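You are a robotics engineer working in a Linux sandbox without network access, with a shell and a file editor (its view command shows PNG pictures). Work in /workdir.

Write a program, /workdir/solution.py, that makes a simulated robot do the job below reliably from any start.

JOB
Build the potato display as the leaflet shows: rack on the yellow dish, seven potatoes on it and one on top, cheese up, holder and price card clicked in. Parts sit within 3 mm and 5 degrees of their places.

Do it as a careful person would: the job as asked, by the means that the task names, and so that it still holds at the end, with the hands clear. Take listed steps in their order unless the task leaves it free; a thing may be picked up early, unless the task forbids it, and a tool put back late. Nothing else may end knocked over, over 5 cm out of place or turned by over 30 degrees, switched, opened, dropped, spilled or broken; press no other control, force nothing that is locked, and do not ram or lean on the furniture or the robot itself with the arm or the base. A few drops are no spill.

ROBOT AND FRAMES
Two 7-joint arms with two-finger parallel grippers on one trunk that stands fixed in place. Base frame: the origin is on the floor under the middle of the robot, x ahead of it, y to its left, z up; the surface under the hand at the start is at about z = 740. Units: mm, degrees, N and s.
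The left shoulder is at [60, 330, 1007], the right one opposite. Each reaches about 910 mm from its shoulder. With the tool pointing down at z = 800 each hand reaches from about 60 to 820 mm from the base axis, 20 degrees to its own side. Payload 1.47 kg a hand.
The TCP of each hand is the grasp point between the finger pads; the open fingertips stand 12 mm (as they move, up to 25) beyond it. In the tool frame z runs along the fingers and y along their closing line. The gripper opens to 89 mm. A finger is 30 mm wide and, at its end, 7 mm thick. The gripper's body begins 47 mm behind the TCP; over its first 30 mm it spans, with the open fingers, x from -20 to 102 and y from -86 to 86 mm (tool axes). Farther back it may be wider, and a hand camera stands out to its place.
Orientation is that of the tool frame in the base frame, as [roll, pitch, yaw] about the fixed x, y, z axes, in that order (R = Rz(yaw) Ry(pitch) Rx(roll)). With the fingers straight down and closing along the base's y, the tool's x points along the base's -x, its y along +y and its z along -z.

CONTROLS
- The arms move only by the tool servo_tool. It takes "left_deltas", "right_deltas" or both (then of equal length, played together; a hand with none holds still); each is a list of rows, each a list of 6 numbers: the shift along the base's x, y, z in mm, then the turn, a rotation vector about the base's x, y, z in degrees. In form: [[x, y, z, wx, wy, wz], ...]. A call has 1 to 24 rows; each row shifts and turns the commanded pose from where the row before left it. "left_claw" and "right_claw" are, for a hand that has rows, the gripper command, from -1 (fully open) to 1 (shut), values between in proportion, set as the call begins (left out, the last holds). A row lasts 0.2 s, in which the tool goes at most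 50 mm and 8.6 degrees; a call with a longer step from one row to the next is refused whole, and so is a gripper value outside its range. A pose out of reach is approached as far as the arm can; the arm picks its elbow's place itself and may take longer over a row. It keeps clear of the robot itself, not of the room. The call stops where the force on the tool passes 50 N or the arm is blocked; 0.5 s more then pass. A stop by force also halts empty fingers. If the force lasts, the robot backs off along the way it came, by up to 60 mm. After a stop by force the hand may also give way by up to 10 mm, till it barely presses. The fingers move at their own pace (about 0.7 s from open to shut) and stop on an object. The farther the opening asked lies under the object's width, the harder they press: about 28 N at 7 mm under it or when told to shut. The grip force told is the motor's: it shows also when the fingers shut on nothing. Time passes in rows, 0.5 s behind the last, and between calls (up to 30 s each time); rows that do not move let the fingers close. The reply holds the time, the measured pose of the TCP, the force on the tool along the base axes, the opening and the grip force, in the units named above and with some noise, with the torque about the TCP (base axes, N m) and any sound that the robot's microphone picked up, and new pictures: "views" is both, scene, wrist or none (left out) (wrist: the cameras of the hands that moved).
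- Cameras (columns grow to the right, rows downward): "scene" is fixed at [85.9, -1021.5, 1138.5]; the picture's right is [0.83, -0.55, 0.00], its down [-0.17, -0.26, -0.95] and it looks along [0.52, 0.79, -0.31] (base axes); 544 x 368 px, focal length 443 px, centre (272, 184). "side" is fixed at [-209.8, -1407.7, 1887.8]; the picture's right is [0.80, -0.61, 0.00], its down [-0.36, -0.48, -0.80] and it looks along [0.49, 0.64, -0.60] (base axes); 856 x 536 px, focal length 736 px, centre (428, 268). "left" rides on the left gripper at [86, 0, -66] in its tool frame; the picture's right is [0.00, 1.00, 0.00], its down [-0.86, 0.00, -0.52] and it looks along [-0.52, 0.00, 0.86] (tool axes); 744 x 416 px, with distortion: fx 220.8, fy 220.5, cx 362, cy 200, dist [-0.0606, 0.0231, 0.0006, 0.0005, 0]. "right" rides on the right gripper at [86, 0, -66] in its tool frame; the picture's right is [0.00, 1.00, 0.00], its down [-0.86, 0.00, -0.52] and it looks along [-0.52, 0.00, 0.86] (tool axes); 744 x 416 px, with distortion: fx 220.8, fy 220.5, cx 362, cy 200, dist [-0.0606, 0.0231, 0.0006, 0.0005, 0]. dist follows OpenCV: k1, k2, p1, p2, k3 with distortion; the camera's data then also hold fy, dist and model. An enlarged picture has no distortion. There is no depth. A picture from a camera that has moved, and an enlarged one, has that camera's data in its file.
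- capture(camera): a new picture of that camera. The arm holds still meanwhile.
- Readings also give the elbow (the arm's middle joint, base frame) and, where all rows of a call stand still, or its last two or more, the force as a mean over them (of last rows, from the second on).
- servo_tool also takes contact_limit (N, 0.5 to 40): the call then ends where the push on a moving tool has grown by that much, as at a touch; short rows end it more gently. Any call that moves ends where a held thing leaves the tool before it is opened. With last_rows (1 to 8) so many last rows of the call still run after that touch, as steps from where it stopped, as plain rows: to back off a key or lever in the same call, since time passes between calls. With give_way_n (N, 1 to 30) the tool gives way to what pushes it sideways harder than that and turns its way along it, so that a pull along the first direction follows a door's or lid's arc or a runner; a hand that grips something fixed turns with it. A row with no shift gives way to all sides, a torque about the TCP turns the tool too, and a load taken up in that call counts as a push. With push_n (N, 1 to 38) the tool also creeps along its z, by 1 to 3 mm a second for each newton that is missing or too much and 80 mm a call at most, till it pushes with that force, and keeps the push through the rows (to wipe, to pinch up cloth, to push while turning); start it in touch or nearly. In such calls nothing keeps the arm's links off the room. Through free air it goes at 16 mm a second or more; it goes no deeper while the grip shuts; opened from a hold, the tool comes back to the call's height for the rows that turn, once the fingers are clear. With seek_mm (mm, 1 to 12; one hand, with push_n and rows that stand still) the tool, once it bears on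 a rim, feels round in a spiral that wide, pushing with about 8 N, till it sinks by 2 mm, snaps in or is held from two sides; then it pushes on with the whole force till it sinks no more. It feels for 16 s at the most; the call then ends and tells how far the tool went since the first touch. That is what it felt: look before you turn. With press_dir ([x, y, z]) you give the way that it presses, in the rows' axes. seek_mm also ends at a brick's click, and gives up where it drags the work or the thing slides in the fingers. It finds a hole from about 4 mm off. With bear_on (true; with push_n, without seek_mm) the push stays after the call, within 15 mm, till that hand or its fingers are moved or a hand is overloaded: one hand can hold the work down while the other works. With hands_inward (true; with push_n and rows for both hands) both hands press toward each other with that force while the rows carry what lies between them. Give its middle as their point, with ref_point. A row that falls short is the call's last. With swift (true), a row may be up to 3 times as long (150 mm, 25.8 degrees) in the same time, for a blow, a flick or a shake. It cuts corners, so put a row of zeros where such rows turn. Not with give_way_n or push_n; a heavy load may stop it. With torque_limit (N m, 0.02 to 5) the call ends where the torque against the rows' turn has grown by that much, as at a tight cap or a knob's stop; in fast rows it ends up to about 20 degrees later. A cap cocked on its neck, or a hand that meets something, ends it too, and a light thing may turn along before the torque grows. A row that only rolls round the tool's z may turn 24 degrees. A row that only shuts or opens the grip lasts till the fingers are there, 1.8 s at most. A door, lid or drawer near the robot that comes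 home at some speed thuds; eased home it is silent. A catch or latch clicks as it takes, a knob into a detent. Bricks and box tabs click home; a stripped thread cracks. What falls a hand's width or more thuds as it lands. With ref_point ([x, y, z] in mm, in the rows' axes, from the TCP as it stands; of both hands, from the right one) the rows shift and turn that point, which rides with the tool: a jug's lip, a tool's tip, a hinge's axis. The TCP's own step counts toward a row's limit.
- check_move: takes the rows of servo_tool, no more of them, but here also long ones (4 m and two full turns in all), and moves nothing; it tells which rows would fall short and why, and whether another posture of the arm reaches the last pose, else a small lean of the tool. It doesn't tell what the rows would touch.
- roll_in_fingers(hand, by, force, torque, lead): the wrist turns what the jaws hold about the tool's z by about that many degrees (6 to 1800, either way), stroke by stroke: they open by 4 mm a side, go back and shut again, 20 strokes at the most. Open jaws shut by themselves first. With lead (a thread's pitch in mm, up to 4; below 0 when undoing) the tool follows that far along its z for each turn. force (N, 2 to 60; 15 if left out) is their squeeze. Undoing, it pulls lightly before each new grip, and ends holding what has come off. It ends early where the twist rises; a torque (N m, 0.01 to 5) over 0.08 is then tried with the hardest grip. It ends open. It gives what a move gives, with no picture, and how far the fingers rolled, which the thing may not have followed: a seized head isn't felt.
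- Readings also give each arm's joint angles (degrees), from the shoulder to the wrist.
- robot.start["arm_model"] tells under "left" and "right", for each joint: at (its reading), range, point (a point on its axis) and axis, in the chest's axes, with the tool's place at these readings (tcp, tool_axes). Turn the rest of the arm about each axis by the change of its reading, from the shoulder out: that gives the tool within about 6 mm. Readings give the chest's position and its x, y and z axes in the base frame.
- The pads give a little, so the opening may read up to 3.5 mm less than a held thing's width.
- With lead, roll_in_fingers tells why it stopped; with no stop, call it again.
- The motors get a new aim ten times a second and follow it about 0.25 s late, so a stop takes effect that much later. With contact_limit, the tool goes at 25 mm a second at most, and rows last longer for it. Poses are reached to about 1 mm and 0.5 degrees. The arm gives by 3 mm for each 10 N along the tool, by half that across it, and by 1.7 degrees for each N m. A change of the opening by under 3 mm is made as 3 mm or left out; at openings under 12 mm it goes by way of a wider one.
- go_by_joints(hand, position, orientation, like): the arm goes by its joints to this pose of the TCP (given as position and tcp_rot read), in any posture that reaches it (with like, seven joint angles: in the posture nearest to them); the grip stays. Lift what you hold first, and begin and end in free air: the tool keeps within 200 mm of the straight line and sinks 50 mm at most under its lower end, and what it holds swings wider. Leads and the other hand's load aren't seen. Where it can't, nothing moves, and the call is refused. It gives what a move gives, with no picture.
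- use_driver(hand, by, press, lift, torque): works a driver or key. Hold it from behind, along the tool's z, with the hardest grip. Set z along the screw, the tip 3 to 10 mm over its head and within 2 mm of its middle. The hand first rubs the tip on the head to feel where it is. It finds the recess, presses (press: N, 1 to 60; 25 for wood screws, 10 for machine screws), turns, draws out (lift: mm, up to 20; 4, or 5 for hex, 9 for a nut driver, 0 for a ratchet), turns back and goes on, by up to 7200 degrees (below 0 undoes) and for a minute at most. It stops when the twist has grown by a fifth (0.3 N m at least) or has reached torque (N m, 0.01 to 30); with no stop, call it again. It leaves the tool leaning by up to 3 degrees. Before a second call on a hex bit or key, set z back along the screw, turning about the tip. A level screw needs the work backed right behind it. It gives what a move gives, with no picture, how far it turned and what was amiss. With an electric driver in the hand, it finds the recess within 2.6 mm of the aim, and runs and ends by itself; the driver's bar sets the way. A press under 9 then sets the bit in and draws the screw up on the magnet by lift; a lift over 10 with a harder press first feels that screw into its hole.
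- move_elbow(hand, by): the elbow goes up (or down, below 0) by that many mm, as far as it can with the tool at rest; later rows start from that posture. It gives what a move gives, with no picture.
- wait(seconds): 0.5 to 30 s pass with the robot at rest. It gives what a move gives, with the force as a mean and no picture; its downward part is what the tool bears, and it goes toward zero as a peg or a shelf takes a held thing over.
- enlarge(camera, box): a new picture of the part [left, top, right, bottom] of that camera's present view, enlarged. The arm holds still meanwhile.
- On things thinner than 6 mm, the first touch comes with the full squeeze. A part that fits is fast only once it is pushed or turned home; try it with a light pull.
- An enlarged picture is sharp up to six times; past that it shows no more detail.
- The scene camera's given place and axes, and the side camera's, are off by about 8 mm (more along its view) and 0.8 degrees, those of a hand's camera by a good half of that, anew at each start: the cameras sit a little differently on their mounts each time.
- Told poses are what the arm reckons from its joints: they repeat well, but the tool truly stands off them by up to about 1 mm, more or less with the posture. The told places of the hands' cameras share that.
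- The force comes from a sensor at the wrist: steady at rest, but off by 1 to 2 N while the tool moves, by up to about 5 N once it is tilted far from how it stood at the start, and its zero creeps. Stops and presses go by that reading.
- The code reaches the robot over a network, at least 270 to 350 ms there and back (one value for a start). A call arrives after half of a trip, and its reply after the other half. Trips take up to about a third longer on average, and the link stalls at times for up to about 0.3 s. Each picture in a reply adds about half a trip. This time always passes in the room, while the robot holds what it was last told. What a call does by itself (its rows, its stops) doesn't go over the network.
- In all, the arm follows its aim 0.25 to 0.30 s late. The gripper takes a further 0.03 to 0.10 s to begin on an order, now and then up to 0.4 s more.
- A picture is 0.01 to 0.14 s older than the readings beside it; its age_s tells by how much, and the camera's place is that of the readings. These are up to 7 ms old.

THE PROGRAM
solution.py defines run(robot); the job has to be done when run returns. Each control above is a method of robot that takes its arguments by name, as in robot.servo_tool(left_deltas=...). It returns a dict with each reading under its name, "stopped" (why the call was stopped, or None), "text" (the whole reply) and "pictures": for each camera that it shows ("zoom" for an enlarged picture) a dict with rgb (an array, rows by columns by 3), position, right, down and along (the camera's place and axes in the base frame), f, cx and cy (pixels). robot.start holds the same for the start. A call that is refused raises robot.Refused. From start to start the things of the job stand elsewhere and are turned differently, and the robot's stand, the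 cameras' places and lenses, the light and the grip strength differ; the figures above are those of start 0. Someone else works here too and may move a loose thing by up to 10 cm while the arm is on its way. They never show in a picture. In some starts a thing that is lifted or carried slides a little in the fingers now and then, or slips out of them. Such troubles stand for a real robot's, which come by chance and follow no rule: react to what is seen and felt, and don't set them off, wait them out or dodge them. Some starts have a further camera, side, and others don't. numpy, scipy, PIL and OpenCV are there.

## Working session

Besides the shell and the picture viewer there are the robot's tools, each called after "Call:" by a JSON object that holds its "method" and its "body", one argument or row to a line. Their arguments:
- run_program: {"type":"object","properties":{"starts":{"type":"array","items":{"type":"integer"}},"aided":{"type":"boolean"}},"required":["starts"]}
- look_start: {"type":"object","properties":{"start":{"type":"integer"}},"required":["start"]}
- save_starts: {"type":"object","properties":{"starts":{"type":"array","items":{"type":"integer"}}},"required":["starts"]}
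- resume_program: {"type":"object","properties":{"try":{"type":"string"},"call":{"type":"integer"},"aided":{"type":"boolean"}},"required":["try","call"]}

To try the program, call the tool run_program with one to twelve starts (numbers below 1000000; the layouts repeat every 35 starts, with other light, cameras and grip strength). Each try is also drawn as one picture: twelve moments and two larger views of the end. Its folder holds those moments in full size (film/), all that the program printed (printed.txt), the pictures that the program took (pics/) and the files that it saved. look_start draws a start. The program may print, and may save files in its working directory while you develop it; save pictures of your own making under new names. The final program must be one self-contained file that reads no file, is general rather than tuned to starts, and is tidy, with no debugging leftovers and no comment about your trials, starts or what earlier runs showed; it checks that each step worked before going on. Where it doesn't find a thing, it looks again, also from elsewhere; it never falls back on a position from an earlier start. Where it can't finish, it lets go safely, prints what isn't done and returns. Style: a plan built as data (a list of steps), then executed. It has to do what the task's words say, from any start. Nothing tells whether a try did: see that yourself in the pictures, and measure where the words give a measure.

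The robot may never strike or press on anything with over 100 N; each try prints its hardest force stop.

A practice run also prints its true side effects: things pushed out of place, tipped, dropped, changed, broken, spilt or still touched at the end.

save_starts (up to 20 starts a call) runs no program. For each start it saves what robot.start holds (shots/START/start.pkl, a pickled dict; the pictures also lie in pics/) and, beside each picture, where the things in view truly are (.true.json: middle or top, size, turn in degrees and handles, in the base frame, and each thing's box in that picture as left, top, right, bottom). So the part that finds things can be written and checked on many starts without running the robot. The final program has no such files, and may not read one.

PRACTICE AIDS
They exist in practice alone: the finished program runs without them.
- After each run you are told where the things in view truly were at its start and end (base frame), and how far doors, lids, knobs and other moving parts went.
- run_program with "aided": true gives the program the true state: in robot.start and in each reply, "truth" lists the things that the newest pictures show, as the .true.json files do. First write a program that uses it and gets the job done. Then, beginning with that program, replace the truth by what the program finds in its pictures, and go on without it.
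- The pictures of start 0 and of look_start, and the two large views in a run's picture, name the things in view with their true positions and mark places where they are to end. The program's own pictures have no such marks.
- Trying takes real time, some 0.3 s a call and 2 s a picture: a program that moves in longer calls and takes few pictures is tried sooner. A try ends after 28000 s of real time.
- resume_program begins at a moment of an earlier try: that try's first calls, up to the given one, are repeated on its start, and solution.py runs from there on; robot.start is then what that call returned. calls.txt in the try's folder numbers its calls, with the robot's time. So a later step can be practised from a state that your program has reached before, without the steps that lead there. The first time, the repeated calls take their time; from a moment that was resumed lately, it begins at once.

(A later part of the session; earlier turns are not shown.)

Call:
{"method": "run_program", "body": {
  "starts": [20,21,22,23,24,25,26,27,28,29],
  "aided": false
}}

```text
start 20: the program ran to its end; ended at 1184 s after 747 calls; force stops 0; side effects: none; picture: runs/050_start20/film.png
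truly, at the start (base frame, mm): square yellow dish middle [615.0, -128.0, 776.0], turned -92.0 degrees; potato rack middle [579.0, -424.0, 765.0], turned 5.0 degrees; cheese potato middle [508.0, 99.0, 764.0], turned -174.0 degrees; cheese potato middle [503.0, 184.0, 764.0], turned 179.0 degrees; cheese potato middle [496.0, 267.0, 764.0], turned 4.0 degrees; cheese potato middle [606.0, 104.0, 764.0], turned -177.0 degrees; cheese potato middle [599.0, 187.0, 764.0], turned -1.0 degrees; cheese potato middle [596.0, 276.0, 764.0], turned -172.0 degrees; cheese potato middle [702.0, 107.0, 764.0], turned 7.0 degrees; cheese potato middle [699.0, 196.0, 764.0], turned -179.0 degrees; card holder middle [900.0, -260.0, 811.0], turned -112.0 degrees; cheese potato price card middle [857.0, -366.0, 781.0], turned -112.0 degrees; dark baking tray middle [600.0, 189.0, 746.0], turned -87.0 degrees; uncapped kale pouch middle [557.0, 450.0, 806.0], turned -87.0 degrees; uncapped kale pouch middle [627.0, 450.0, 806.0], turned -92.0 degrees
truly, at the end (base frame, mm): square yellow dish middle [615.0, -127.0, 776.0], turned -92.0 degrees; potato rack middle [614.0, -127.0, 820.0], turned -91.0 degrees; cheese potato middle [682.0, -176.0, 835.0], turned -91.0 degrees; cheese potato middle [684.0, -79.0, 835.0], turned -91.0 degrees; cheese potato middle [613.0, -126.0, 835.0], turned -91.0 degrees; cheese potato middle [611.0, -203.0, 835.0], turned -91.0 degrees; cheese potato middle [615.0, -49.0, 835.0], turned -92.0 degrees; cheese potato middle [545.0, -76.0, 835.0], turned -91.0 degrees; cheese potato middle [542.0, -172.0, 835.0], turned -91.0 degrees; cheese potato middle [613.0, -126.0, 874.0], turned -91.0 degrees; card holder middle [723.0, -129.0, 881.0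], turned -92.0 degrees; cheese potato price card middle [723.0, -129.0, 969.0], turned -92.0 degrees; uncapped kale pouch middle [557.0, 450.0, 806.0], turned -87.0 degrees; uncapped carrot pouch middle [557.0, 570.0, 806.0], turned -93.0 degrees; uncapped kale pouch middle [627.0, 450.0, 806.0], turned -92.0 degrees; uncapped carrot pouch middle [627.0, 570.0, 806.0], turned -88.0 degrees
truly, parts that move: pizza box inner wall turns from 90 (shut) to 0 (open) degrees: 0 at the start, 0 to 0 on the way, 0 at the end; pizza box wall top turns from 90 (shut) to 0 (open) degrees: -0 at the start, -0 to -0 on the way, -0 at the end; pizza box front wall turns from 90 (shut) to 0 (open) degrees: -0 at the start, -0 to -0 on the way, -0 at the end
The potato display is built.

start 21: the program ran to its end; ended at 1067 s after 723 calls; force stops 0; side effects: none; picture: runs/050_start21/film.png
truly, at the start (base frame, mm): square yellow dish middle [617.0, -270.0, 776.0], turned -90.0 degrees; potato rack middle [481.0, -569.0, 765.0], turned 16.0 degrees; cheese potato middle [468.0, -59.0, 764.0], turned -172.0 degrees; cheese potato middle [461.0, 27.0, 764.0], turned -179.0 degrees; cheese potato middle [451.0, 109.0, 764.0], turned 6.0 degrees; cheese potato middle [566.0, -50.0, 764.0], turned -175.0 degrees; cheese potato middle [556.0, 32.0, 764.0], turned 1.0 degrees; cheese potato middle [551.0, 121.0, 764.0], turned -170.0 degrees; cheese potato middle [662.0, -45.0, 764.0], turned 9.0 degrees; cheese potato middle [656.0, 44.0, 764.0], turned -177.0 degrees; card holder middle [838.0, -422.0, 811.0], turned -61.0 degrees; cheese potato price card middle [895.0, -522.0, 781.0], turned -61.0 degrees; dark baking tray middle [557.0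, 34.0, 746.0], turned -85.0 degrees; uncapped kale pouch middle [557.0, 300.0, 806.0], turned -87.0 degrees; uncapped kale pouch middle [627.0, 300.0, 806.0], turned -92.0 degrees; uncapped kale pouch middle [697.0, 300.0, 806.0], turned -89.0 degrees
truly, at the end (base frame, mm): square yellow dish middle [617.0, -270.0, 776.0], turned -90.0 degrees; potato rack middle [617.0, -269.0, 820.0], turned -90.0 degrees; cheese potato middle [685.0, -317.0, 835.0], turned -90.0 degrees; cheese potato middle [685.0, -220.0, 835.0], turned -90.0 degrees; cheese potato middle [615.0, -268.0, 835.0], turned -90.0 degrees; cheese potato middle [615.0, -345.0, 835.0], turned -90.0 degrees; cheese potato middle [615.0, -192.0, 835.0], turned -90.0 degrees; cheese potato middle [545.0, -220.0, 835.0], turned -90.0 degrees; cheese potato middle [544.0, -317.0, 835.0], turned -90.0 degrees; cheese potato middle [615.0, -268.0, 874.0], turned -90.0 degrees; card holder middle [725.0, -269.0, 881.0], turned -90.0 degrees; cheese potato price card middle [725.0, -269.0, 969.0], turned -90.0 degrees; uncapped carrot pouch middle [557.0, 420.0, 806.0], turned -93.0 degrees; uncapped kale pouch middle [557.0, 300.0, 806.0], turned -87.0 degrees; uncapped carrot pouch middle [627.0, 420.0, 806.0], turned -88.0 degrees; uncapped kale pouch middle [627.0, 300.0, 806.0], turned -92.0 degrees
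truly, parts that move: pizza box inner wall turns from 90 (shut) to 0 (open) degrees: 0 at the start, 0 to 0 on the way, 0 at the end; pizza box wall top turns from 90 (shut) to 0 (open) degrees: -0 at the start, -0 to -0 on the way, -0 at the end; pizza box left front ear turns from 90 (shut) to 0 (open) degrees: -0 at the start, -0 to -0 on the way, -0 at the end
The potato display is built.

start 22: the program ran to its end; ended at 1332 s after 871 calls; force stops 0; side effects: none; picture: runs/050_start22/film.png
truly, at the start (base frame, mm): square yellow dish middle [615.0, -180.0, 776.0], turned 6.0 degrees; potato rack middle [583.0, -516.0, 765.0], turned -109.0 degrees; cheese potato middle [524.0, 65.0, 764.0], turned -173.0 degrees; cheese potato middle [518.0, 150.0, 764.0], turned 180.0 degrees; cheese potato middle [511.0, 233.0, 764.0], turned 5.0 degrees; cheese potato middle [622.0, 71.0, 764.0], turned -176.0 degrees; cheese potato middle [614.0, 154.0, 764.0], turned 0.0 degrees; cheese potato middle [610.0, 243.0, 764.0], turned -171.0 degrees; cheese potato middle [718.0, 75.0, 764.0], turned 8.0 degrees; cheese potato middle [714.0, 164.0, 764.0], turned -178.0 degrees; card holder middle [812.0, -412.0, 811.0], turned -103.0 degrees; cheese potato price card middle [787.0, -525.0, 781.0], turned -103.0 degrees; uncapped kale pouch middle [557.0, 400.0, 806.0], turned -87.0 degrees; uncapped kale pouch middle [627.0, 400.0, 806.0], turned -92.0 degrees; dark baking tray middle [615.0, 155.0, 746.0], turned -86.0 degrees; uncapped kale pouch middle [697.0, 400.0, 806.0], turned -89.0 degrees
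truly, at the end (base frame, mm): square yellow dish middle [615.0, -180.0, 776.0], turned 6.0 degrees; potato rack middle [615.0, -179.0, 820.0], turned -84.0 degrees; cheese potato middle [688.0, -218.0, 835.0], turned -84.0 degrees; cheese potato middle [678.0, -122.0, 835.0], turned -84.0 degrees; cheese potato middle [613.0, -178.0, 835.0], turned -84.0 degrees; cheese potato middle [622.0, -254.0, 835.0], turned -84.0 degrees; cheese potato middle [603.0, -101.0, 835.0], turned -84.0 degrees; cheese potato middle [548.0, -233.0, 835.0], turned -84.0 degrees; cheese potato middle [612.0, -178.0, 874.0], turned -83.0 degrees; cheese potato middle [538.0, -138.0, 835.0], turned -84.0 degrees; card holder middle [722.0, -166.0, 881.0], turned -84.0 degrees; cheese potato price card middle [722.0, -165.0, 969.0], turned -83.0 degrees; uncapped kale pouch middle [557.0, 400.0, 806.0], turned -87.0 degrees; uncapped carrot pouch middle [557.0, 520.0, 806.0], turned -93.0 degrees; uncapped kale pouch middle [627.0, 400.0, 806.0], turned -92.0 degrees; uncapped carrot pouch middle [627.0, 520.0, 806.0], turned -88.0 degrees
truly, parts that move: pizza box inner wall turns from 90 (shut) to 0 (open) degrees: 0 at the start, 0 to 0 on the way, 0 at the end; pizza box wall top turns from 90 (shut) to 0 (open) degrees: -0 at the start, -0 to -0 on the way, -0 at the end; pizza box left front ear turns from 90 (shut) to 0 (open) degrees: -0 at the start, -0 to -0 on the way, -0 at the end; pizza box front wall turns from 90 (shut) to 0 (open) degrees: -0 at the start, -0 to -0 on the way, -0 at the end
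rack on the dish: the right hand was stopped
front right potato on the rack: the right hand was stopped
The potato display is built.

start 23: the program ran to its end; ended at 1279 s after 898 calls; force stops 0; side effects: none; picture: runs/050_start23/film.png
truly, at the start (base frame, mm): square yellow dish middle [481.0, -173.0, 776.0], turned -91.0 degrees; potato rack middle [681.0, -500.0, 765.0], turned -2.0 degrees; cheese potato middle [488.0, 118.0, 764.0], turned 177.0 degrees; cheese potato middle [496.0, 203.0, 764.0], turned 170.0 degrees; cheese potato middle [502.0, 286.0, 764.0], turned -5.0 degrees; cheese potato middle [585.0, 108.0, 764.0], turned 174.0 degrees; cheese potato middle [591.0, 191.0, 764.0], turned -10.0 degrees; cheese potato middle [602.0, 280.0, 764.0], turned 179.0 degrees; cheese potato middle [680.0, 96.0, 764.0], turned -2.0 degrees; cheese potato middle [691.0, 184.0, 764.0], turned 172.0 degrees; card holder middle [874.0, -282.0, 811.0], turned -96.0 degrees; cheese potato price card middle [863.0, -397.0, 781.0], turned -96.0 degrees; dark baking tray middle [592.0, 192.0, 746.0], turned -96.0 degrees; uncapped kale pouch middle [607.0, 450.0, 806.0], turned -87.0 degrees
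truly, at the end (base frame, mm): square yellow dish middle [481.0, -173.0, 776.0], turned -91.0 degrees; potato rack middle [482.0, -173.0, 820.0], turned -91.0 degrees; cheese potato middle [549.0, -222.0, 835.0], turned -91.0 degrees; cheese potato middle [478.0, -249.0, 835.0], turned -91.0 degrees; cheese potato middle [482.0, -96.0, 835.0], turned -91.0 degrees; cheese potato middle [551.0, -125.0, 835.0], turned -91.0 degrees; cheese potato middle [479.0, -173.0, 835.0], turned -91.0 degrees; cheese potato middle [409.0, -219.0, 835.0], turned -91.0 degrees; cheese potato middle [480.0, -172.0, 874.0], turned -91.0 degrees; cheese potato middle [411.0, -122.0, 835.0], turned -91.0 degrees; card holder middle [590.0, -176.0, 881.0], turned -91.0 degrees; cheese potato price card middle [590.0, -176.0, 969.0], turned -91.0 degrees; uncapped kale pouch middle [607.0, 450.0, 806.0], turned -87.0 degrees; uncapped carrot pouch middle [607.0, 570.0, 806.0], turned -93.0 degrees; uncapped kale pouch middle [677.0, 450.0, 806.0], turned -92.0 degrees; uncapped carrot pouch middle [677.0, 570.0, 806.0], turned -88.0 degrees
truly, parts that move: pizza box inner wall turns from 90 (shut) to 0 (open) degrees: 0 at the start, 0 to 0 on the way, 0 at the end; pizza box left front ear turns from 90 (shut) to 0 (open) degrees: -0 at the start, -0 to -0 on the way, -0 at the end; pizza box wall top turns from 90 (shut) to 0 (open) degrees: -0 at the start, -0 to -0 on the way, -0 at the end; pizza box front wall turns from 90 (shut) to 0 (open) degrees: -0 at the start, -0 to -0 on the way, -0 at the end
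rack on the dish: the right hand was stopped
left potato on the rack: the right hand was stopped
The potato display is built.

start 24: the program ran to its end; ended at 1338 s after 883 calls; force stops 0; side effects: none; picture: runs/050_start24/film.png
truly, at the start (base frame, mm): square yellow dish middle [522.0, -179.0, 776.0], turned 93.0 degrees; potato rack middle [651.0, -485.0, 765.0], turned -15.0 degrees; cheese potato middle [533.0, 113.0, 764.0], turned 177.0 degrees; cheese potato middle [543.0, 199.0, 764.0], turned 170.0 degrees; cheese potato middle [549.0, 281.0, 764.0], turned -5.0 degrees; cheese potato middle [631.0, 103.0, 764.0], turned 174.0 degrees; cheese potato middle [638.0, 186.0, 764.0], turned -10.0 degrees; cheese potato middle [649.0, 274.0, 764.0], turned 179.0 degrees; cheese potato middle [726.0, 90.0, 764.0], turned -2.0 degrees; cheese potato middle [738.0, 178.0, 764.0], turned 172.0 degrees; card holder middle [931.0, -235.0, 811.0], turned -121.0 degrees; cheese potato price card middle [873.0, -335.0, 781.0], turned -121.0 degrees; dark baking tray middle [639.0, 187.0, 746.0], turned -96.0 degrees; uncapped kale pouch middle [607.0, 450.0, 806.0], turned -87.0 degrees; uncapped kale pouch middle [677.0, 450.0, 806.0], turned -92.0 degrees
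truly, at the end (base frame, mm): square yellow dish middle [522.0, -179.0, 776.0], turned 93.0 degrees; potato rack middle [522.0, -178.0, 820.0], turned -86.0 degrees; cheese potato middle [594.0, -221.0, 835.0], turned -86.0 degrees; cheese potato middle [587.0, -124.0, 835.0], turned -87.0 degrees; cheese potato middle [516.0, -101.0, 835.0], turned -86.0 degrees; cheese potato middle [526.0, -254.0, 835.0], turned -86.0 degrees; cheese potato middle [521.0, -178.0, 835.0], turned -86.0 degrees; cheese potato middle [448.0, -134.0, 835.0], turned -86.0 degrees; cheese potato middle [454.0, -231.0, 835.0], turned -86.0 degrees; cheese potato middle [521.0, -177.0, 874.0], turned -86.0 degrees; card holder middle [631.0, -175.0, 881.0], turned -86.0 degrees; cheese potato price card middle [633.0, -182.0, 969.0], turned -86.0 degrees; uncapped kale pouch middle [607.0, 450.0, 806.0], turned -87.0 degrees; uncapped carrot pouch middle [607.0, 570.0, 806.0], turned -93.0 degrees; uncapped kale pouch middle [677.0, 450.0, 806.0], turned -92.0 degrees; uncapped carrot pouch middle [677.0, 570.0, 806.0], turned -88.0 degrees
truly, parts that move: pizza box inner wall turns from 90 (shut) to 0 (open) degrees: 0 at the start, 0 to 0 on the way, 0 at the end; pizza box wall top turns from 90 (shut) to 0 (open) degrees: -0 at the start, -0 to -0 on the way, -0 at the end; pizza box left front ear turns from 90 (shut) to 0 (open) degrees: -0 at the start, -0 to -0 on the way, -0 at the end; pizza box front wall turns from 90 (shut) to 0 (open) degrees: -0 at the start, -0 to -0 on the way, -0 at the end
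left potato on the rack: the potato is not where it was
block back in its place: the fingers met something on their way down
block back in its place: the fingers met something on their way down
block back in its place: the fingers met something on their way down
block back in its place: the fingers met something on their way down
block back in its place: the fingers met something on their way down
block back in its place: the fingers met something on their way down
Not done: block back in its place

start 25: the program ran to its end; ended at 1081 s after 745 calls; force stops 0; side effects: none; picture: runs/050_start25/film.png
truly, at the start (base frame, mm): square yellow dish middle [590.0, -182.0, 776.0], turned -89.0 degrees; potato rack middle [569.0, -488.0, 765.0], turned 93.0 degrees; cheese potato middle [457.0, 48.0, 764.0], turned -174.0 degrees; cheese potato middle [453.0, 134.0, 764.0], turned 179.0 degrees; cheese potato middle [446.0, 217.0, 764.0], turned 4.0 degrees; cheese potato middle [555.0, 54.0, 764.0], turned -177.0 degrees; cheese potato middle [548.0, 136.0, 764.0], turned -1.0 degrees; cheese potato middle [546.0, 226.0, 764.0], turned -172.0 degrees; cheese potato middle [651.0, 56.0, 764.0], turned 7.0 degrees; cheese potato middle [648.0, 145.0, 764.0], turned -179.0 degrees; card holder middle [842.0, -408.0, 811.0], turned -83.0 degrees; cheese potato price card middle [856.0, -522.0, 781.0], turned -83.0 degrees; dark baking tray middle [550.0, 138.0, 746.0], turned -87.0 degrees; uncapped kale pouch middle [557.0, 400.0, 806.0], turned -87.0 degrees; uncapped kale pouch middle [627.0, 400.0, 806.0], turned -92.0 degrees; uncapped kale pouch middle [697.0, 400.0, 806.0], turned -89.0 degrees
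truly, at the end (base frame, mm): square yellow dish middle [590.0, -181.0, 776.0], turned -89.0 degrees; potato rack middle [589.0, -182.0, 820.0], turned -89.0 degrees; cheese potato middle [658.0, -227.0, 835.0], turned -90.0 degrees; cheese potato middle [657.0, -131.0, 835.0], turned -89.0 degrees; cheese potato middle [588.0, -182.0, 835.0], turned -89.0 degrees; cheese potato middle [589.0, -256.0, 835.0], turned -89.0 degrees; cheese potato middle [587.0, -104.0, 835.0], turned -89.0 degrees; cheese potato middle [517.0, -133.0, 835.0], turned -89.0 degrees; cheese potato middle [518.0, -230.0, 835.0], turned -89.0 degrees; cheese potato middle [588.0, -181.0, 874.0], turned -89.0 degrees; card holder middle [698.0, -179.0, 881.0], turned -89.0 degrees; cheese potato price card middle [698.0, -178.0, 969.0], turned -89.0 degrees; uncapped kale pouch middle [557.0, 400.0, 806.0], turned -87.0 degrees; uncapped carrot pouch middle [557.0, 520.0, 806.0], turned -93.0 degrees; uncapped kale pouch middle [627.0, 400.0, 806.0], turned -92.0 degrees; uncapped carrot pouch middle [627.0, 520.0, 806.0], turned -88.0 degrees
truly, parts that move: pizza box inner wall turns from 90 (shut) to 0 (open) degrees: 0 at the start, 0 to 0 on the way, 0 at the end; pizza box wall top turns from 90 (shut) to 0 (open) degrees: -0 at the start, -0 to -0 on the way, -0 at the end; pizza box left front ear turns from 90 (shut) to 0 (open) degrees: -0 at the start, -0 to -0 on the way, -0 at the end; pizza box front wall turns from 90 (shut) to 0 (open) degrees: -0 at the start, -0 to -0 on the way, -0 at the end
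The potato display is built.

start 26: the program ran to its end; ended at 1403 s after 917 calls; force stops 0; side effects: none; picture: runs/050_start26/film.png
truly, at the start (base frame, mm): square yellow dish middle [656.0, -67.0, 776.0], turned -80.0 degrees; potato rack middle [598.0, -411.0, 765.0], turned -26.0 degrees; cheese potato middle [488.0, 178.0, 764.0], turned -179.0 degrees; cheese potato middle [491.0, 263.0, 764.0], turned 174.0 degrees; cheese potato middle [492.0, 346.0, 764.0], turned -1.0 degrees; cheese potato middle [586.0, 174.0, 764.0], turned 178.0 degrees; cheese potato middle [587.0, 257.0, 764.0], turned -6.0 degrees; cheese potato middle [592.0, 346.0, 764.0], turned -177.0 degrees; cheese potato middle [682.0, 167.0, 764.0], turned 2.0 degrees; cheese potato middle [687.0, 256.0, 764.0], turned 176.0 degrees; card holder middle [879.0, -319.0, 811.0], turned -63.0 degrees; cheese potato price card middle [932.0, -421.0, 781.0], turned -63.0 degrees; dark baking tray middle [588.0, 258.0, 746.0], turned -92.0 degrees; uncapped kale pouch middle [607.0, 500.0, 806.0], turned -87.0 degrees; uncapped kale pouch middle [677.0, 500.0, 806.0], turned -92.0 degrees; uncapped kale pouch middle [747.0, 500.0, 806.0], turned -89.0 degrees
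truly, at the end (base frame, mm): square yellow dish middle [656.0, -67.0, 776.0], turned -80.0 degrees; potato rack middle [656.0, -67.0, 820.0], turned -80.0 degrees; cheese potato middle [732.0, -100.0, 835.0], turned -80.0 degrees; cheese potato middle [654.0, -67.0, 874.0], turned -80.0 degrees; cheese potato middle [654.0, -66.0, 835.0], turned -80.0 degrees; cheese potato middle [713.0, -6.0, 835.0], turned -80.0 degrees; cheese potato middle [576.0, -32.0, 835.0], turned -79.0 degrees; cheese potato middle [639.0, 10.0, 835.0], turned -80.0 degrees; cheese potato middle [668.0, -143.0, 835.0], turned -80.0 degrees; cheese potato middle [594.0, -125.0, 835.0], turned -80.0 degrees; card holder middle [762.0, -47.0, 881.0], turned -79.0 degrees; cheese potato price card middle [762.0, -47.0, 969.0], turned -79.0 degrees; uncapped kale pouch middle [607.0, 500.0, 806.0], turned -87.0 degrees; dark baking tray middle [588.0, 258.0, 746.0], turned -92.0 degrees; uncapped kale pouch middle [677.0, 500.0, 806.0], turned -92.0 degrees; uncapped carrot pouch middle [607.0, 620.0, 806.0], turned -93.0 degrees
truly, parts that move: pizza box inner wall turns from 90 (shut) to 0 (open) degrees: 0 at the start, 0 to 0 on the way, 0 at the end; pizza box wall top turns from 90 (shut) to 0 (open) degrees: -0 at the start, -0 to -0 on the way, -0 at the end; pizza box front wall turns from 90 (shut) to 0 (open) degrees: -0 at the start, -0 to -0 on the way, -0 at the end; pizza box left front ear turns from 90 (shut) to 0 (open) degrees: -0 at the start, -0 to -0 on the way, -0 at the end
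right potato on the rack: the right hand was stopped
front left potato on the rack: the left hand was stopped
The potato display is built.

start 27: the program ran to its end; ended at 1093 s after 737 calls; force stops 0; side effects: none; picture: runs/050_start27/film.png
truly, at the start (base frame, mm): square yellow dish middle [593.0, -155.0, 776.0], turned -173.0 degrees; potato rack middle [618.0, -452.0, 765.0], turned -2.0 degrees; cheese potato middle [497.0, 94.0, 764.0], turned -176.0 degrees; cheese potato middle [496.0, 180.0, 764.0], turned 177.0 degrees; cheese potato middle [493.0, 263.0, 764.0], turned 2.0 degrees; cheese potato middle [595.0, 96.0, 764.0], turned -179.0 degrees; cheese potato middle [592.0, 178.0, 764.0], turned -3.0 degrees; cheese potato middle [592.0, 268.0, 764.0], turned -174.0 degrees; cheese potato middle [692.0, 94.0, 764.0], turned 5.0 degrees; cheese potato middle [692.0, 183.0, 764.0], turned 179.0 degrees; card holder middle [863.0, -281.0, 811.0], turned -64.0 degrees; cheese potato price card middle [915.0, -384.0, 781.0], turned -64.0 degrees; dark baking tray middle [593.0, 180.0, 746.0], turned -89.0 degrees; uncapped kale pouch middle [557.0, 450.0, 806.0], turned -87.0 degrees; uncapped kale pouch middle [627.0, 450.0, 806.0], turned -92.0 degrees
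truly, at the end (base frame, mm): square yellow dish middle [593.0, -155.0, 776.0], turned -173.0 degrees; potato rack middle [593.0, -154.0, 820.0], turned -82.0 degrees; cheese potato middle [667.0, -192.0, 835.0], turned -82.0 degrees; cheese potato middle [654.0, -96.0, 835.0], turned -83.0 degrees; cheese potato middle [592.0, -154.0, 835.0], turned -82.0 degrees; cheese potato middle [602.0, -229.0, 835.0], turned -82.0 degrees; cheese potato middle [581.0, -77.0, 835.0], turned -82.0 degrees; cheese potato middle [516.0, -115.0, 835.0], turned -83.0 degrees; cheese potato middle [529.0, -211.0, 835.0], turned -83.0 degrees; cheese potato middle [592.0, -153.0, 874.0], turned -82.0 degrees; card holder middle [700.0, -140.0, 881.0], turned -82.0 degrees; cheese potato price card middle [700.0, -139.0, 969.0], turned -82.0 degrees; uncapped kale pouch middle [557.0, 450.0, 806.0], turned -87.0 degrees; uncapped carrot pouch middle [557.0, 570.0, 806.0], turned -93.0 degrees; uncapped kale pouch middle [627.0, 450.0, 806.0], turned -92.0 degrees; uncapped carrot pouch middle [627.0, 570.0, 806.0], turned -88.0 degrees
truly, parts that move: pizza box inner wall turns from 90 (shut) to 0 (open) degrees: 0 at the start, 0 to 0 on the way, 0 at the end; pizza box wall top turns from 90 (shut) to 0 (open) degrees: -0 at the start, -0 to -0 on the way, -0 at the end; pizza box front wall turns from 90 (shut) to 0 (open) degrees: -0 at the start, -0 to -0 on the way, -0 at the end; pizza box left front ear turns from 90 (shut) to 0 (open) degrees: -0 at the start, -0 to -0 on the way, -0 at the end
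The potato display is built.

start 28: the program ran to its end; ended at 1183 s after 768 calls; force stops 0; side effects: none; picture: runs/050_start28/film.png
truly, at the start (base frame, mm): square yellow dish middle [590.0, -205.0, 776.0], turned -96.0 degrees; potato rack middle [559.0, -541.0, 765.0], turned 147.0 degrees; cheese potato middle [511.0, 65.0, 764.0], turned -180.0 degrees; cheese potato middle [515.0, 150.0, 764.0], turned 173.0 degrees; cheese potato middle [516.0, 233.0, 764.0], turned -2.0 degrees; cheese potato middle [609.0, 60.0, 764.0], turned 177.0 degrees; cheese potato middle [610.0, 143.0, 764.0], turned -7.0 degrees; cheese potato middle [616.0, 232.0, 764.0], turned -178.0 degrees; cheese potato middle [705.0, 53.0, 764.0], turned 1.0 degrees; cheese potato middle [710.0, 142.0, 764.0], turned 175.0 degrees; card holder middle [849.0, -325.0, 811.0], turned -66.0 degrees; cheese potato price card middle [896.0, -430.0, 781.0], turned -66.0 degrees; uncapped kale pouch middle [557.0, 400.0, 806.0], turned -87.0 degrees; dark baking tray middle [611.0, 145.0, 746.0], turned -93.0 degrees; uncapped kale pouch middle [627.0, 400.0, 806.0], turned -92.0 degrees; uncapped carrot pouch middle [557.0, 520.0, 806.0], turned -93.0 degrees
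truly, at the end (base frame, mm): square yellow dish middle [590.0, -205.0, 776.0], turned -96.0 degrees; potato rack middle [590.0, -205.0, 820.0], turned -96.0 degrees; cheese potato middle [653.0, -259.0, 835.0], turned -96.0 degrees; cheese potato middle [663.0, -163.0, 835.0], turned -97.0 degrees; cheese potato middle [588.0, -204.0, 835.0], turned -96.0 degrees; cheese potato middle [579.0, -280.0, 835.0], turned -97.0 degrees; cheese potato middle [596.0, -128.0, 835.0], turned -96.0 degrees; cheese potato middle [523.0, -148.0, 835.0], turned -96.0 degrees; cheese potato middle [513.0, -244.0, 835.0], turned -96.0 degrees; cheese potato middle [588.0, -203.0, 874.0], turned -97.0 degrees; card holder middle [697.0, -217.0, 881.0], turned -96.0 degrees; cheese potato price card middle [698.0, -217.0, 969.0], turned -96.0 degrees; uncapped kale pouch middle [557.0, 400.0, 806.0], turned -87.0 degrees; uncapped carrot pouch middle [557.0, 520.0, 806.0], turned -93.0 degrees; uncapped kale pouch middle [627.0, 400.0, 806.0], turned -92.0 degrees; uncapped carrot pouch middle [627.0, 520.0, 806.0], turned -88.0 degrees
truly, parts that move: pizza box inner wall turns from 90 (shut) to 0 (open) degrees: 0 at the start, 0 to 0 on the way, 0 at the end; pizza box wall top turns from 90 (shut) to 0 (open) degrees: -0 at the start, -0 to -0 on the way, -0 at the end; pizza box front wall turns from 90 (shut) to 0 (open) degrees: -0 at the start, -0 to -0 on the way, -0 at the end; pizza box left front ear turns from 90 (shut) to 0 (open) degrees: -0 at the start, -0 to -0 on the way, -0 at the end
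The potato display is built.

start 29: the program ran to its end; ended at 1246 s after 840 calls; force stops 0; side effects: none; picture: runs/050_start29/film.png
truly, at the start (base frame, mm): square yellow dish middle [680.0, -113.0, 776.0], turned -89.0 degrees; potato rack middle [649.0, -442.0, 765.0], turned -135.0 degrees; cheese potato middle [510.0, 103.0, 764.0], turned -173.0 degrees; cheese potato middle [504.0, 189.0, 764.0], turned -180.0 degrees; cheese potato middle [495.0, 271.0, 764.0], turned 5.0 degrees; cheese potato middle [608.0, 110.0, 764.0], turned -176.0 degrees; cheese potato middle [599.0, 193.0, 764.0], turned 0.0 degrees; cheese potato middle [595.0, 282.0, 764.0], turned -171.0 degrees; cheese potato middle [704.0, 114.0, 764.0], turned 8.0 degrees; cheese potato middle [699.0, 203.0, 764.0], turned -178.0 degrees; card holder middle [878.0, -299.0, 811.0], turned -70.0 degrees; cheese potato price card middle [919.0, -407.0, 781.0], turned -70.0 degrees; uncapped kale pouch middle [607.0, 450.0, 806.0], turned -87.0 degrees; dark baking tray middle [600.0, 195.0, 746.0], turned -86.0 degrees; uncapped kale pouch middle [677.0, 450.0, 806.0], turned -92.0 degrees; uncapped carrot pouch middle [607.0, 570.0, 806.0], turned -93.0 degrees
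truly, at the end (base frame, mm): square yellow dish middle [682.0, -114.0, 776.0], turned -89.0 degrees; potato rack middle [681.0, -114.0, 820.0], turned -89.0 degrees; cheese potato middle [750.0, -160.0, 835.0], turned -89.0 degrees; cheese potato middle [749.0, -64.0, 835.0], turned -89.0 degrees; cheese potato middle [679.0, -113.0, 835.0], turned -89.0 degrees; cheese potato middle [680.0, -190.0, 835.0], turned -89.0 degrees; cheese potato middle [678.0, -36.0, 835.0], turned -89.0 degrees; cheese potato middle [609.0, -65.0, 835.0], turned -89.0 degrees; cheese potato middle [610.0, -163.0, 835.0], turned -89.0 degrees; cheese potato middle [680.0, -112.0, 874.0], turned -89.0 degrees; card holder middle [789.0, -112.0, 881.0], turned -89.0 degrees; cheese potato price card middle [790.0, -112.0, 969.0], turned -88.0 degrees; uncapped kale pouch middle [607.0, 450.0, 806.0], turned -87.0 degrees; uncapped carrot pouch middle [607.0, 570.0, 806.0], turned -93.0 degrees; uncapped kale pouch middle [677.0, 450.0, 806.0], turned -92.0 degrees; uncapped carrot pouch middle [677.0, 570.0, 806.0], turned -88.0 degrees
truly, parts that move: pizza box inner wall turns from 90 (shut) to 0 (open) degrees: 0 at the start, 0 to 0 on the way, 0 at the end; pizza box wall top turns from 90 (shut) to 0 (open) degrees: -0 at the start, -0 to -0 on the way, -0 at the end; pizza box front wall turns from 90 (shut) to 0 (open) degrees: -0 at the start, -0 to -0 on the way, -0 at the end; pizza box left front ear turns from 90 (shut) to 0 (open) degrees: -0 at the start, -0 to -0 on the way, -0 at the end
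The potato display is built.
```

View /workdir/runs/050_start24/film.png

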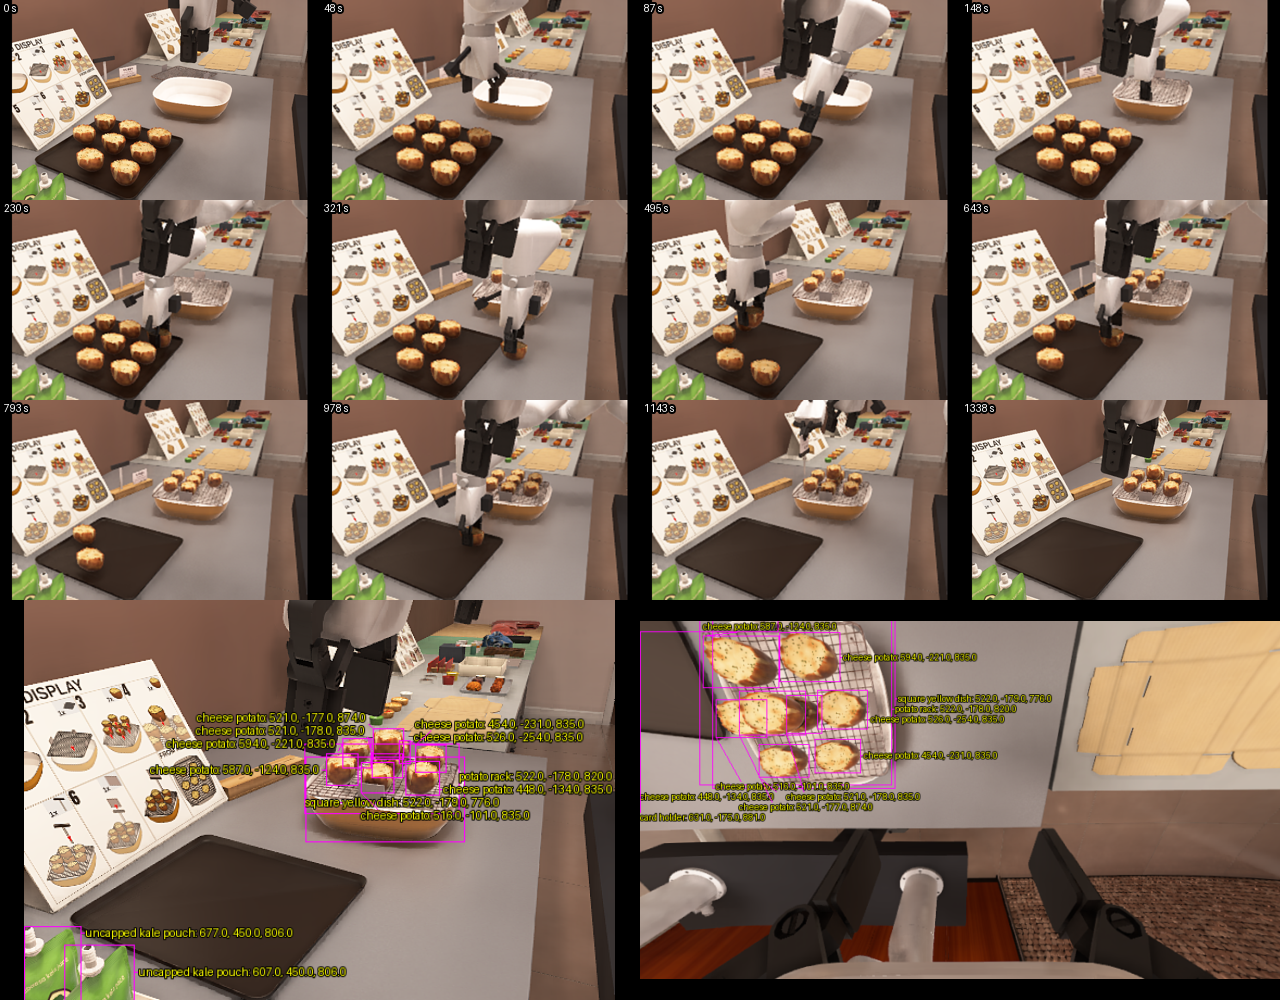

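```bash
cd /workdir/runs/050_start24; ls; ls pics | tail -60 | tr '\n' ' '; tail -215 calls.txt | cut -c1-170 | head -150
```

```text
calls.txt
film
film.png
pics
printed.txt
solution.py
670_zoom.json 670_zoom.png 674_zoom.json 674_zoom.png 693_left.json 693_left.png 695_zoom.json 695_zoom.png 700_zoom.json 700_zoom.png 713_right.json 713_right.png 715_zoom.json 715_zoom.png 730_zoom.json 730_zoom.png 732_zoom.json 732_zoom.png 735_zoom.json 735_zoom.png 738_zoom.json 738_zoom.png 741_zoom.json 741_zoom.png 746_right.json 746_right.png 755_right.json 755_right.png 757_zoom.json 757_zoom.png 766_right.json 766_right.png 774_zoom.json 774_zoom.png 777_zoom.json 777_zoom.png 780_zoom.json 780_zoom.png 785_right.json 785_right.png 802_zoom.json 802_zoom.png 811_zoom.json 811_zoom.png 824_zoom.json 824_zoom.png 830_zoom.json 830_zoom.png 846_zoom.json 846_zoom.png 863_zoom.json 863_zoom.png 879_zoom.json 879_zoom.png 895_zoom.json 895_zoom.png 912_zoom.json 912_zoom.png 928_zoom.json 928_zoom.png 669 1005.1 s servo_tool
670 1009.7 s go_by_joints
671 1012.7 s servo_tool
672 1014.6 s servo_tool
673 1015.0 s enlarge
674 1016.4 s servo_tool
675 1016.8 s enlarge
676 1018.8 s servo_tool
677 1019.9 s servo_tool
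678 1020.3 s enlarge
679 1022.3 s servo_tool
680 1023.4 s servo_tool
681 1023.7 s enlarge
682 1025.9 s servo_tool
683 1027.0 s servo_tool
684 1027.4 s enlarge
685 1030.4 s servo_tool
686 1032.9 s servo_tool
687 1034.0 s servo_tool
688 1034.4 s capture
689 1036.9 s servo_tool
690 1038.7 s servo_tool
691 1040.6 s servo_tool
692 1042.6 s servo_tool
693 1045.1 s servo_tool
694 1046.2 s servo_tool
695 1047.3 s servo_tool
696 1048.5 s servo_tool
697 1048.8 s capture
698 1050.1 s servo_tool
699 1050.5 s enlarge
700 1052.6 s servo_tool
701 1054.1 s servo_tool
702 1055.2 s servo_tool
703 1056.3 s servo_tool
704 1057.4 s servo_tool
705 1058.5 s servo_tool
706 1059.6 s servo_tool
707 1060.6 s servo_tool
708 1061.0 s capture
709 1067.2 s servo_tool
710 1069.8 s servo_tool
711 1071.5 s servo_tool
712 1073.2 s servo_tool
713 1074.8 s servo_tool
714 1076.9 s servo_tool
715 1078.0 s servo_tool
716 1078.3 s enlarge
717 1079.9 s servo_tool
718 1081.0 s servo_tool
719 1081.4 s enlarge
720 1083.2 s servo_tool
721 1084.3 s servo_tool
722 1084.7 s enlarge
723 1088.6 s servo_tool
724 1090.7 s servo_tool
725 1091.8 s servo_tool
726 1092.1 s capture
727 1093.5 s servo_tool
728 1094.5 s servo_tool
729 1095.6 s servo_tool
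730 1096.7 s servo_tool
731 1097.8 s servo_tool
732 1098.9 s servo_tool
733 1100.8 s servo_tool
734 1102.5 s servo_tool
735 1104.6 s servo_tool
736 1106.7 s servo_tool
737 1108.9 s servo_tool
738 1111.3 s servo_tool
739 1112.3 s servo_tool
740 1118.0 s servo_tool
741 1119.9 s servo_tool
742 1121.0 s servo_tool
743 1121.4 s enlarge
744 1122.8 s servo_tool
745 1123.9 s servo_tool
746 1124.9 s servo_tool
747 1126.1 s servo_tool
748 1127.2 s servo_tool
749 1128.3 s servo_tool
750 1129.4 s servo_tool
751 1130.5 s servo_tool
752 1130.8 s enlarge
753 1132.2 s servo_tool
754 1133.3 s servo_tool
755 1134.5 s servo_tool
756 1135.5 s servo_tool
757 1136.6 s servo_tool
758 1137.7 s servo_tool
759 1143.2 s servo_tool
760 1144.8 s servo_tool
761 1146.7 s servo_tool
762 1148.4 s servo_tool
763 1149.5 s servo_tool
764 1149.8 s enlarge
765 1156.0 s servo_tool
766 1157.9 s servo_tool
767 1161.8 s servo_tool
768 1163.0 s servo_tool
769 1164.1 s servo_tool
770 1164.4 s enlarge
771 1165.9 s servo_tool
772 1167.9 s servo_tool
773 1170.4 s servo_tool
774 1172.5 s servo_tool
775 1173.6 s servo_tool
776 1174.7 s servo_tool
777 1175.8 s servo_tool
778 1177.0 s servo_tool
779 1178.1 s servo_tool
780 1179.4 s servo_tool
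781 1183.3 s servo_tool
782 1184.6 s servo_tool
783 1186.5 s servo_tool
784 1187.5 s servo_tool
785 1188.6 s servo_tool
786 1189.0 s enlarge
787 1190.5 s servo_tool
788 1192.7 s servo_tool
789 1195.2 s servo_tool
790 1198.0 s servo_tool
791 1199.2 s servo_tool
792 1200.2 s servo_tool
793 1201.3 s servo_tool
794 1202.6 s servo_tool
795 1203.7 s servo_tool
796 1205.3 s servo_tool
797 1208.8 s servo_tool
798 1210.1 s servo_tool
799 1212.0 s servo_tool
800 1213.1 s servo_tool
801 1214.2 s servo_tool
802 1214.5 s enlarge
803 1216.0 s servo_tool
804 1217.9 s servo_tool
805 1220.4 s servo_tool
806 1222.5 s servo_tool
807 1223.6 s servo_tool
808 1224.6 s servo_tool
809 1225.7 s servo_tool
810 1227.0 s servo_tool
811 1228.0 s servo_tool
812 1229.5 s servo_tool
813 1233.2 s servo_tool
814 1234.5 s servo_tool
815 1236.4 s servo_tool
816 1237.4 s servo_tool
817 1238.5 s servo_tool
818 1238.8 s enlarge
```

```bash
cd /workdir/dev; cat lib.py | head -80; cat > /tmp/v.py <<'EOF'
import cv2, numpy as np
R='/workdir/runs/050_start24/pics/'
names=['780_zoom','785_right','802_zoom','811_zoom','824_zoom','830_zoom']
ims=[]
for n in names:
    im=cv2.imread(R+n+'.png'); h,w=im.shape[:2]; s=min(520/w,420/h); im=cv2.resize(im,None,fx=s,fy=s,interpolation=cv2.INTER_AREA)
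    c=np.zeros((420,520,3),np.uint8); c[:im.shape[0],:im.shape[1]]=im; cv2.putText(c,n,(5,20),0,0.6,(0,255,0),2); ims.append(c)
cv2.imwrite('/tmp/v.png',np.vstack([np.hstack(ims[:3]),np.hstack(ims[3:])]))
EOF
python3 /tmp/v.py
```

```text
import glob as _g, os as _o
for _f in sorted(_g.glob(_o.path.dirname(_o.path.abspath(__file__))+'/p[0-9]*_*.py')): exec(compile(open(_f).read(),_f,'exec'))
from util import load, sheet, truth
from PIL import Image
import time, json, glob, os
np.set_printoptions(suppress=True,linewidth=170,precision=2)
def tr(p,name,near=None):
    T=[t for t in (p.get('truth') or []) if t['name']==name]
    if near is not None: T.sort(key=lambda t:np.hypot(*(np.array(t['centre'][:2])-near[:2])))
    return T[0] if T else None
def tcp_of(p): return frame(Rotation.from_euler('xyz',p['rot'],degrees=True).as_matrix(),p['tcp'])
def draw(view,pts,im=None,col=(0,255,0),k=1):
    if im is None: im=cv2.resize(view.rgb.astype('u1'),None,fx=k,fy=k,interpolation=cv2.INTER_CUBIC)
    for u,v in (view.project(np.reshape(pts,(-1,3)))+0.5)*k-0.5:
        if -5<u<5000 and -5<v<5000: cv2.circle(im,(int(u*16),int(v*16)),14,col,-1,cv2.LINE_AA,4)
    return im
def lv(f):
    p=load(f); return p,View(p,np.array(p['h_'+p['cam']]['mount']) if 'cam' in p else np.eye(4))
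def show(P): return 'None' if P is None else '(%.1f %.1f %.1f yaw %.1f tilt %.1f)' % (*P[:3, 3], yaw_of(P), tilt_of(P))
def brief(t): return None if t is None else (t['centre'], t['yaw'], t['tilt'])
def pics(run,n): return sorted(glob.glob(f'../runs/{run}/*{n}*.json'))
_M={}
def mount9(s):
    """rough mount for run 009 from potato pictures and the truth"""
    if s not in _M:
        S=[]
        for f in pics(f'009_start{s}','pot?_[ad]'):
            p=load(f); v=View(p); T=tcp_of(p); t=tr(p,'cheese potato',T[:3,3])
            if t is None or np.hypot(*(np.array(t['centre'][:2])-T[:2,3]))>8: continue
            c=np.array(t['centre'])+[0,0,21]; P,pts,seen=see_potato(v,any_way_round(level(*c)),30)
            if P is not None: S.append((v,apply(level(*c,t['yaw'])@level(0.6,1.4,0),pts),seen))
        r=least_squares(lambda x:np.r_[np.concatenate([(v.project(X,v.told@twist(x))-u).ravel()/4 for v,X,u in S]),x[3:]*8],np.zeros(6))
        _M[s]=twist(r.x)
    return _M[s]
def l9(s,n):
    p=load(f'../runs/009_start{s}/{n}'); return p,View(p,mount9(s))
def grid(files,out,cols=2,w=744):
    ims=[Image.open(f).convert('RGB') for f in files]
    ims=[i.resize((w,int(i.height*w/i.width))) for i in ims]
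    h=max(i.height for i in ims); rows=(len(ims)+cols-1)//cols
    S=Image.new('RGB',(cols*w,rows*h))
    for k,i in enumerate(ims): S.paste(i,((k%cols)*w,(k//cols)*h))
    S.save(out)
```

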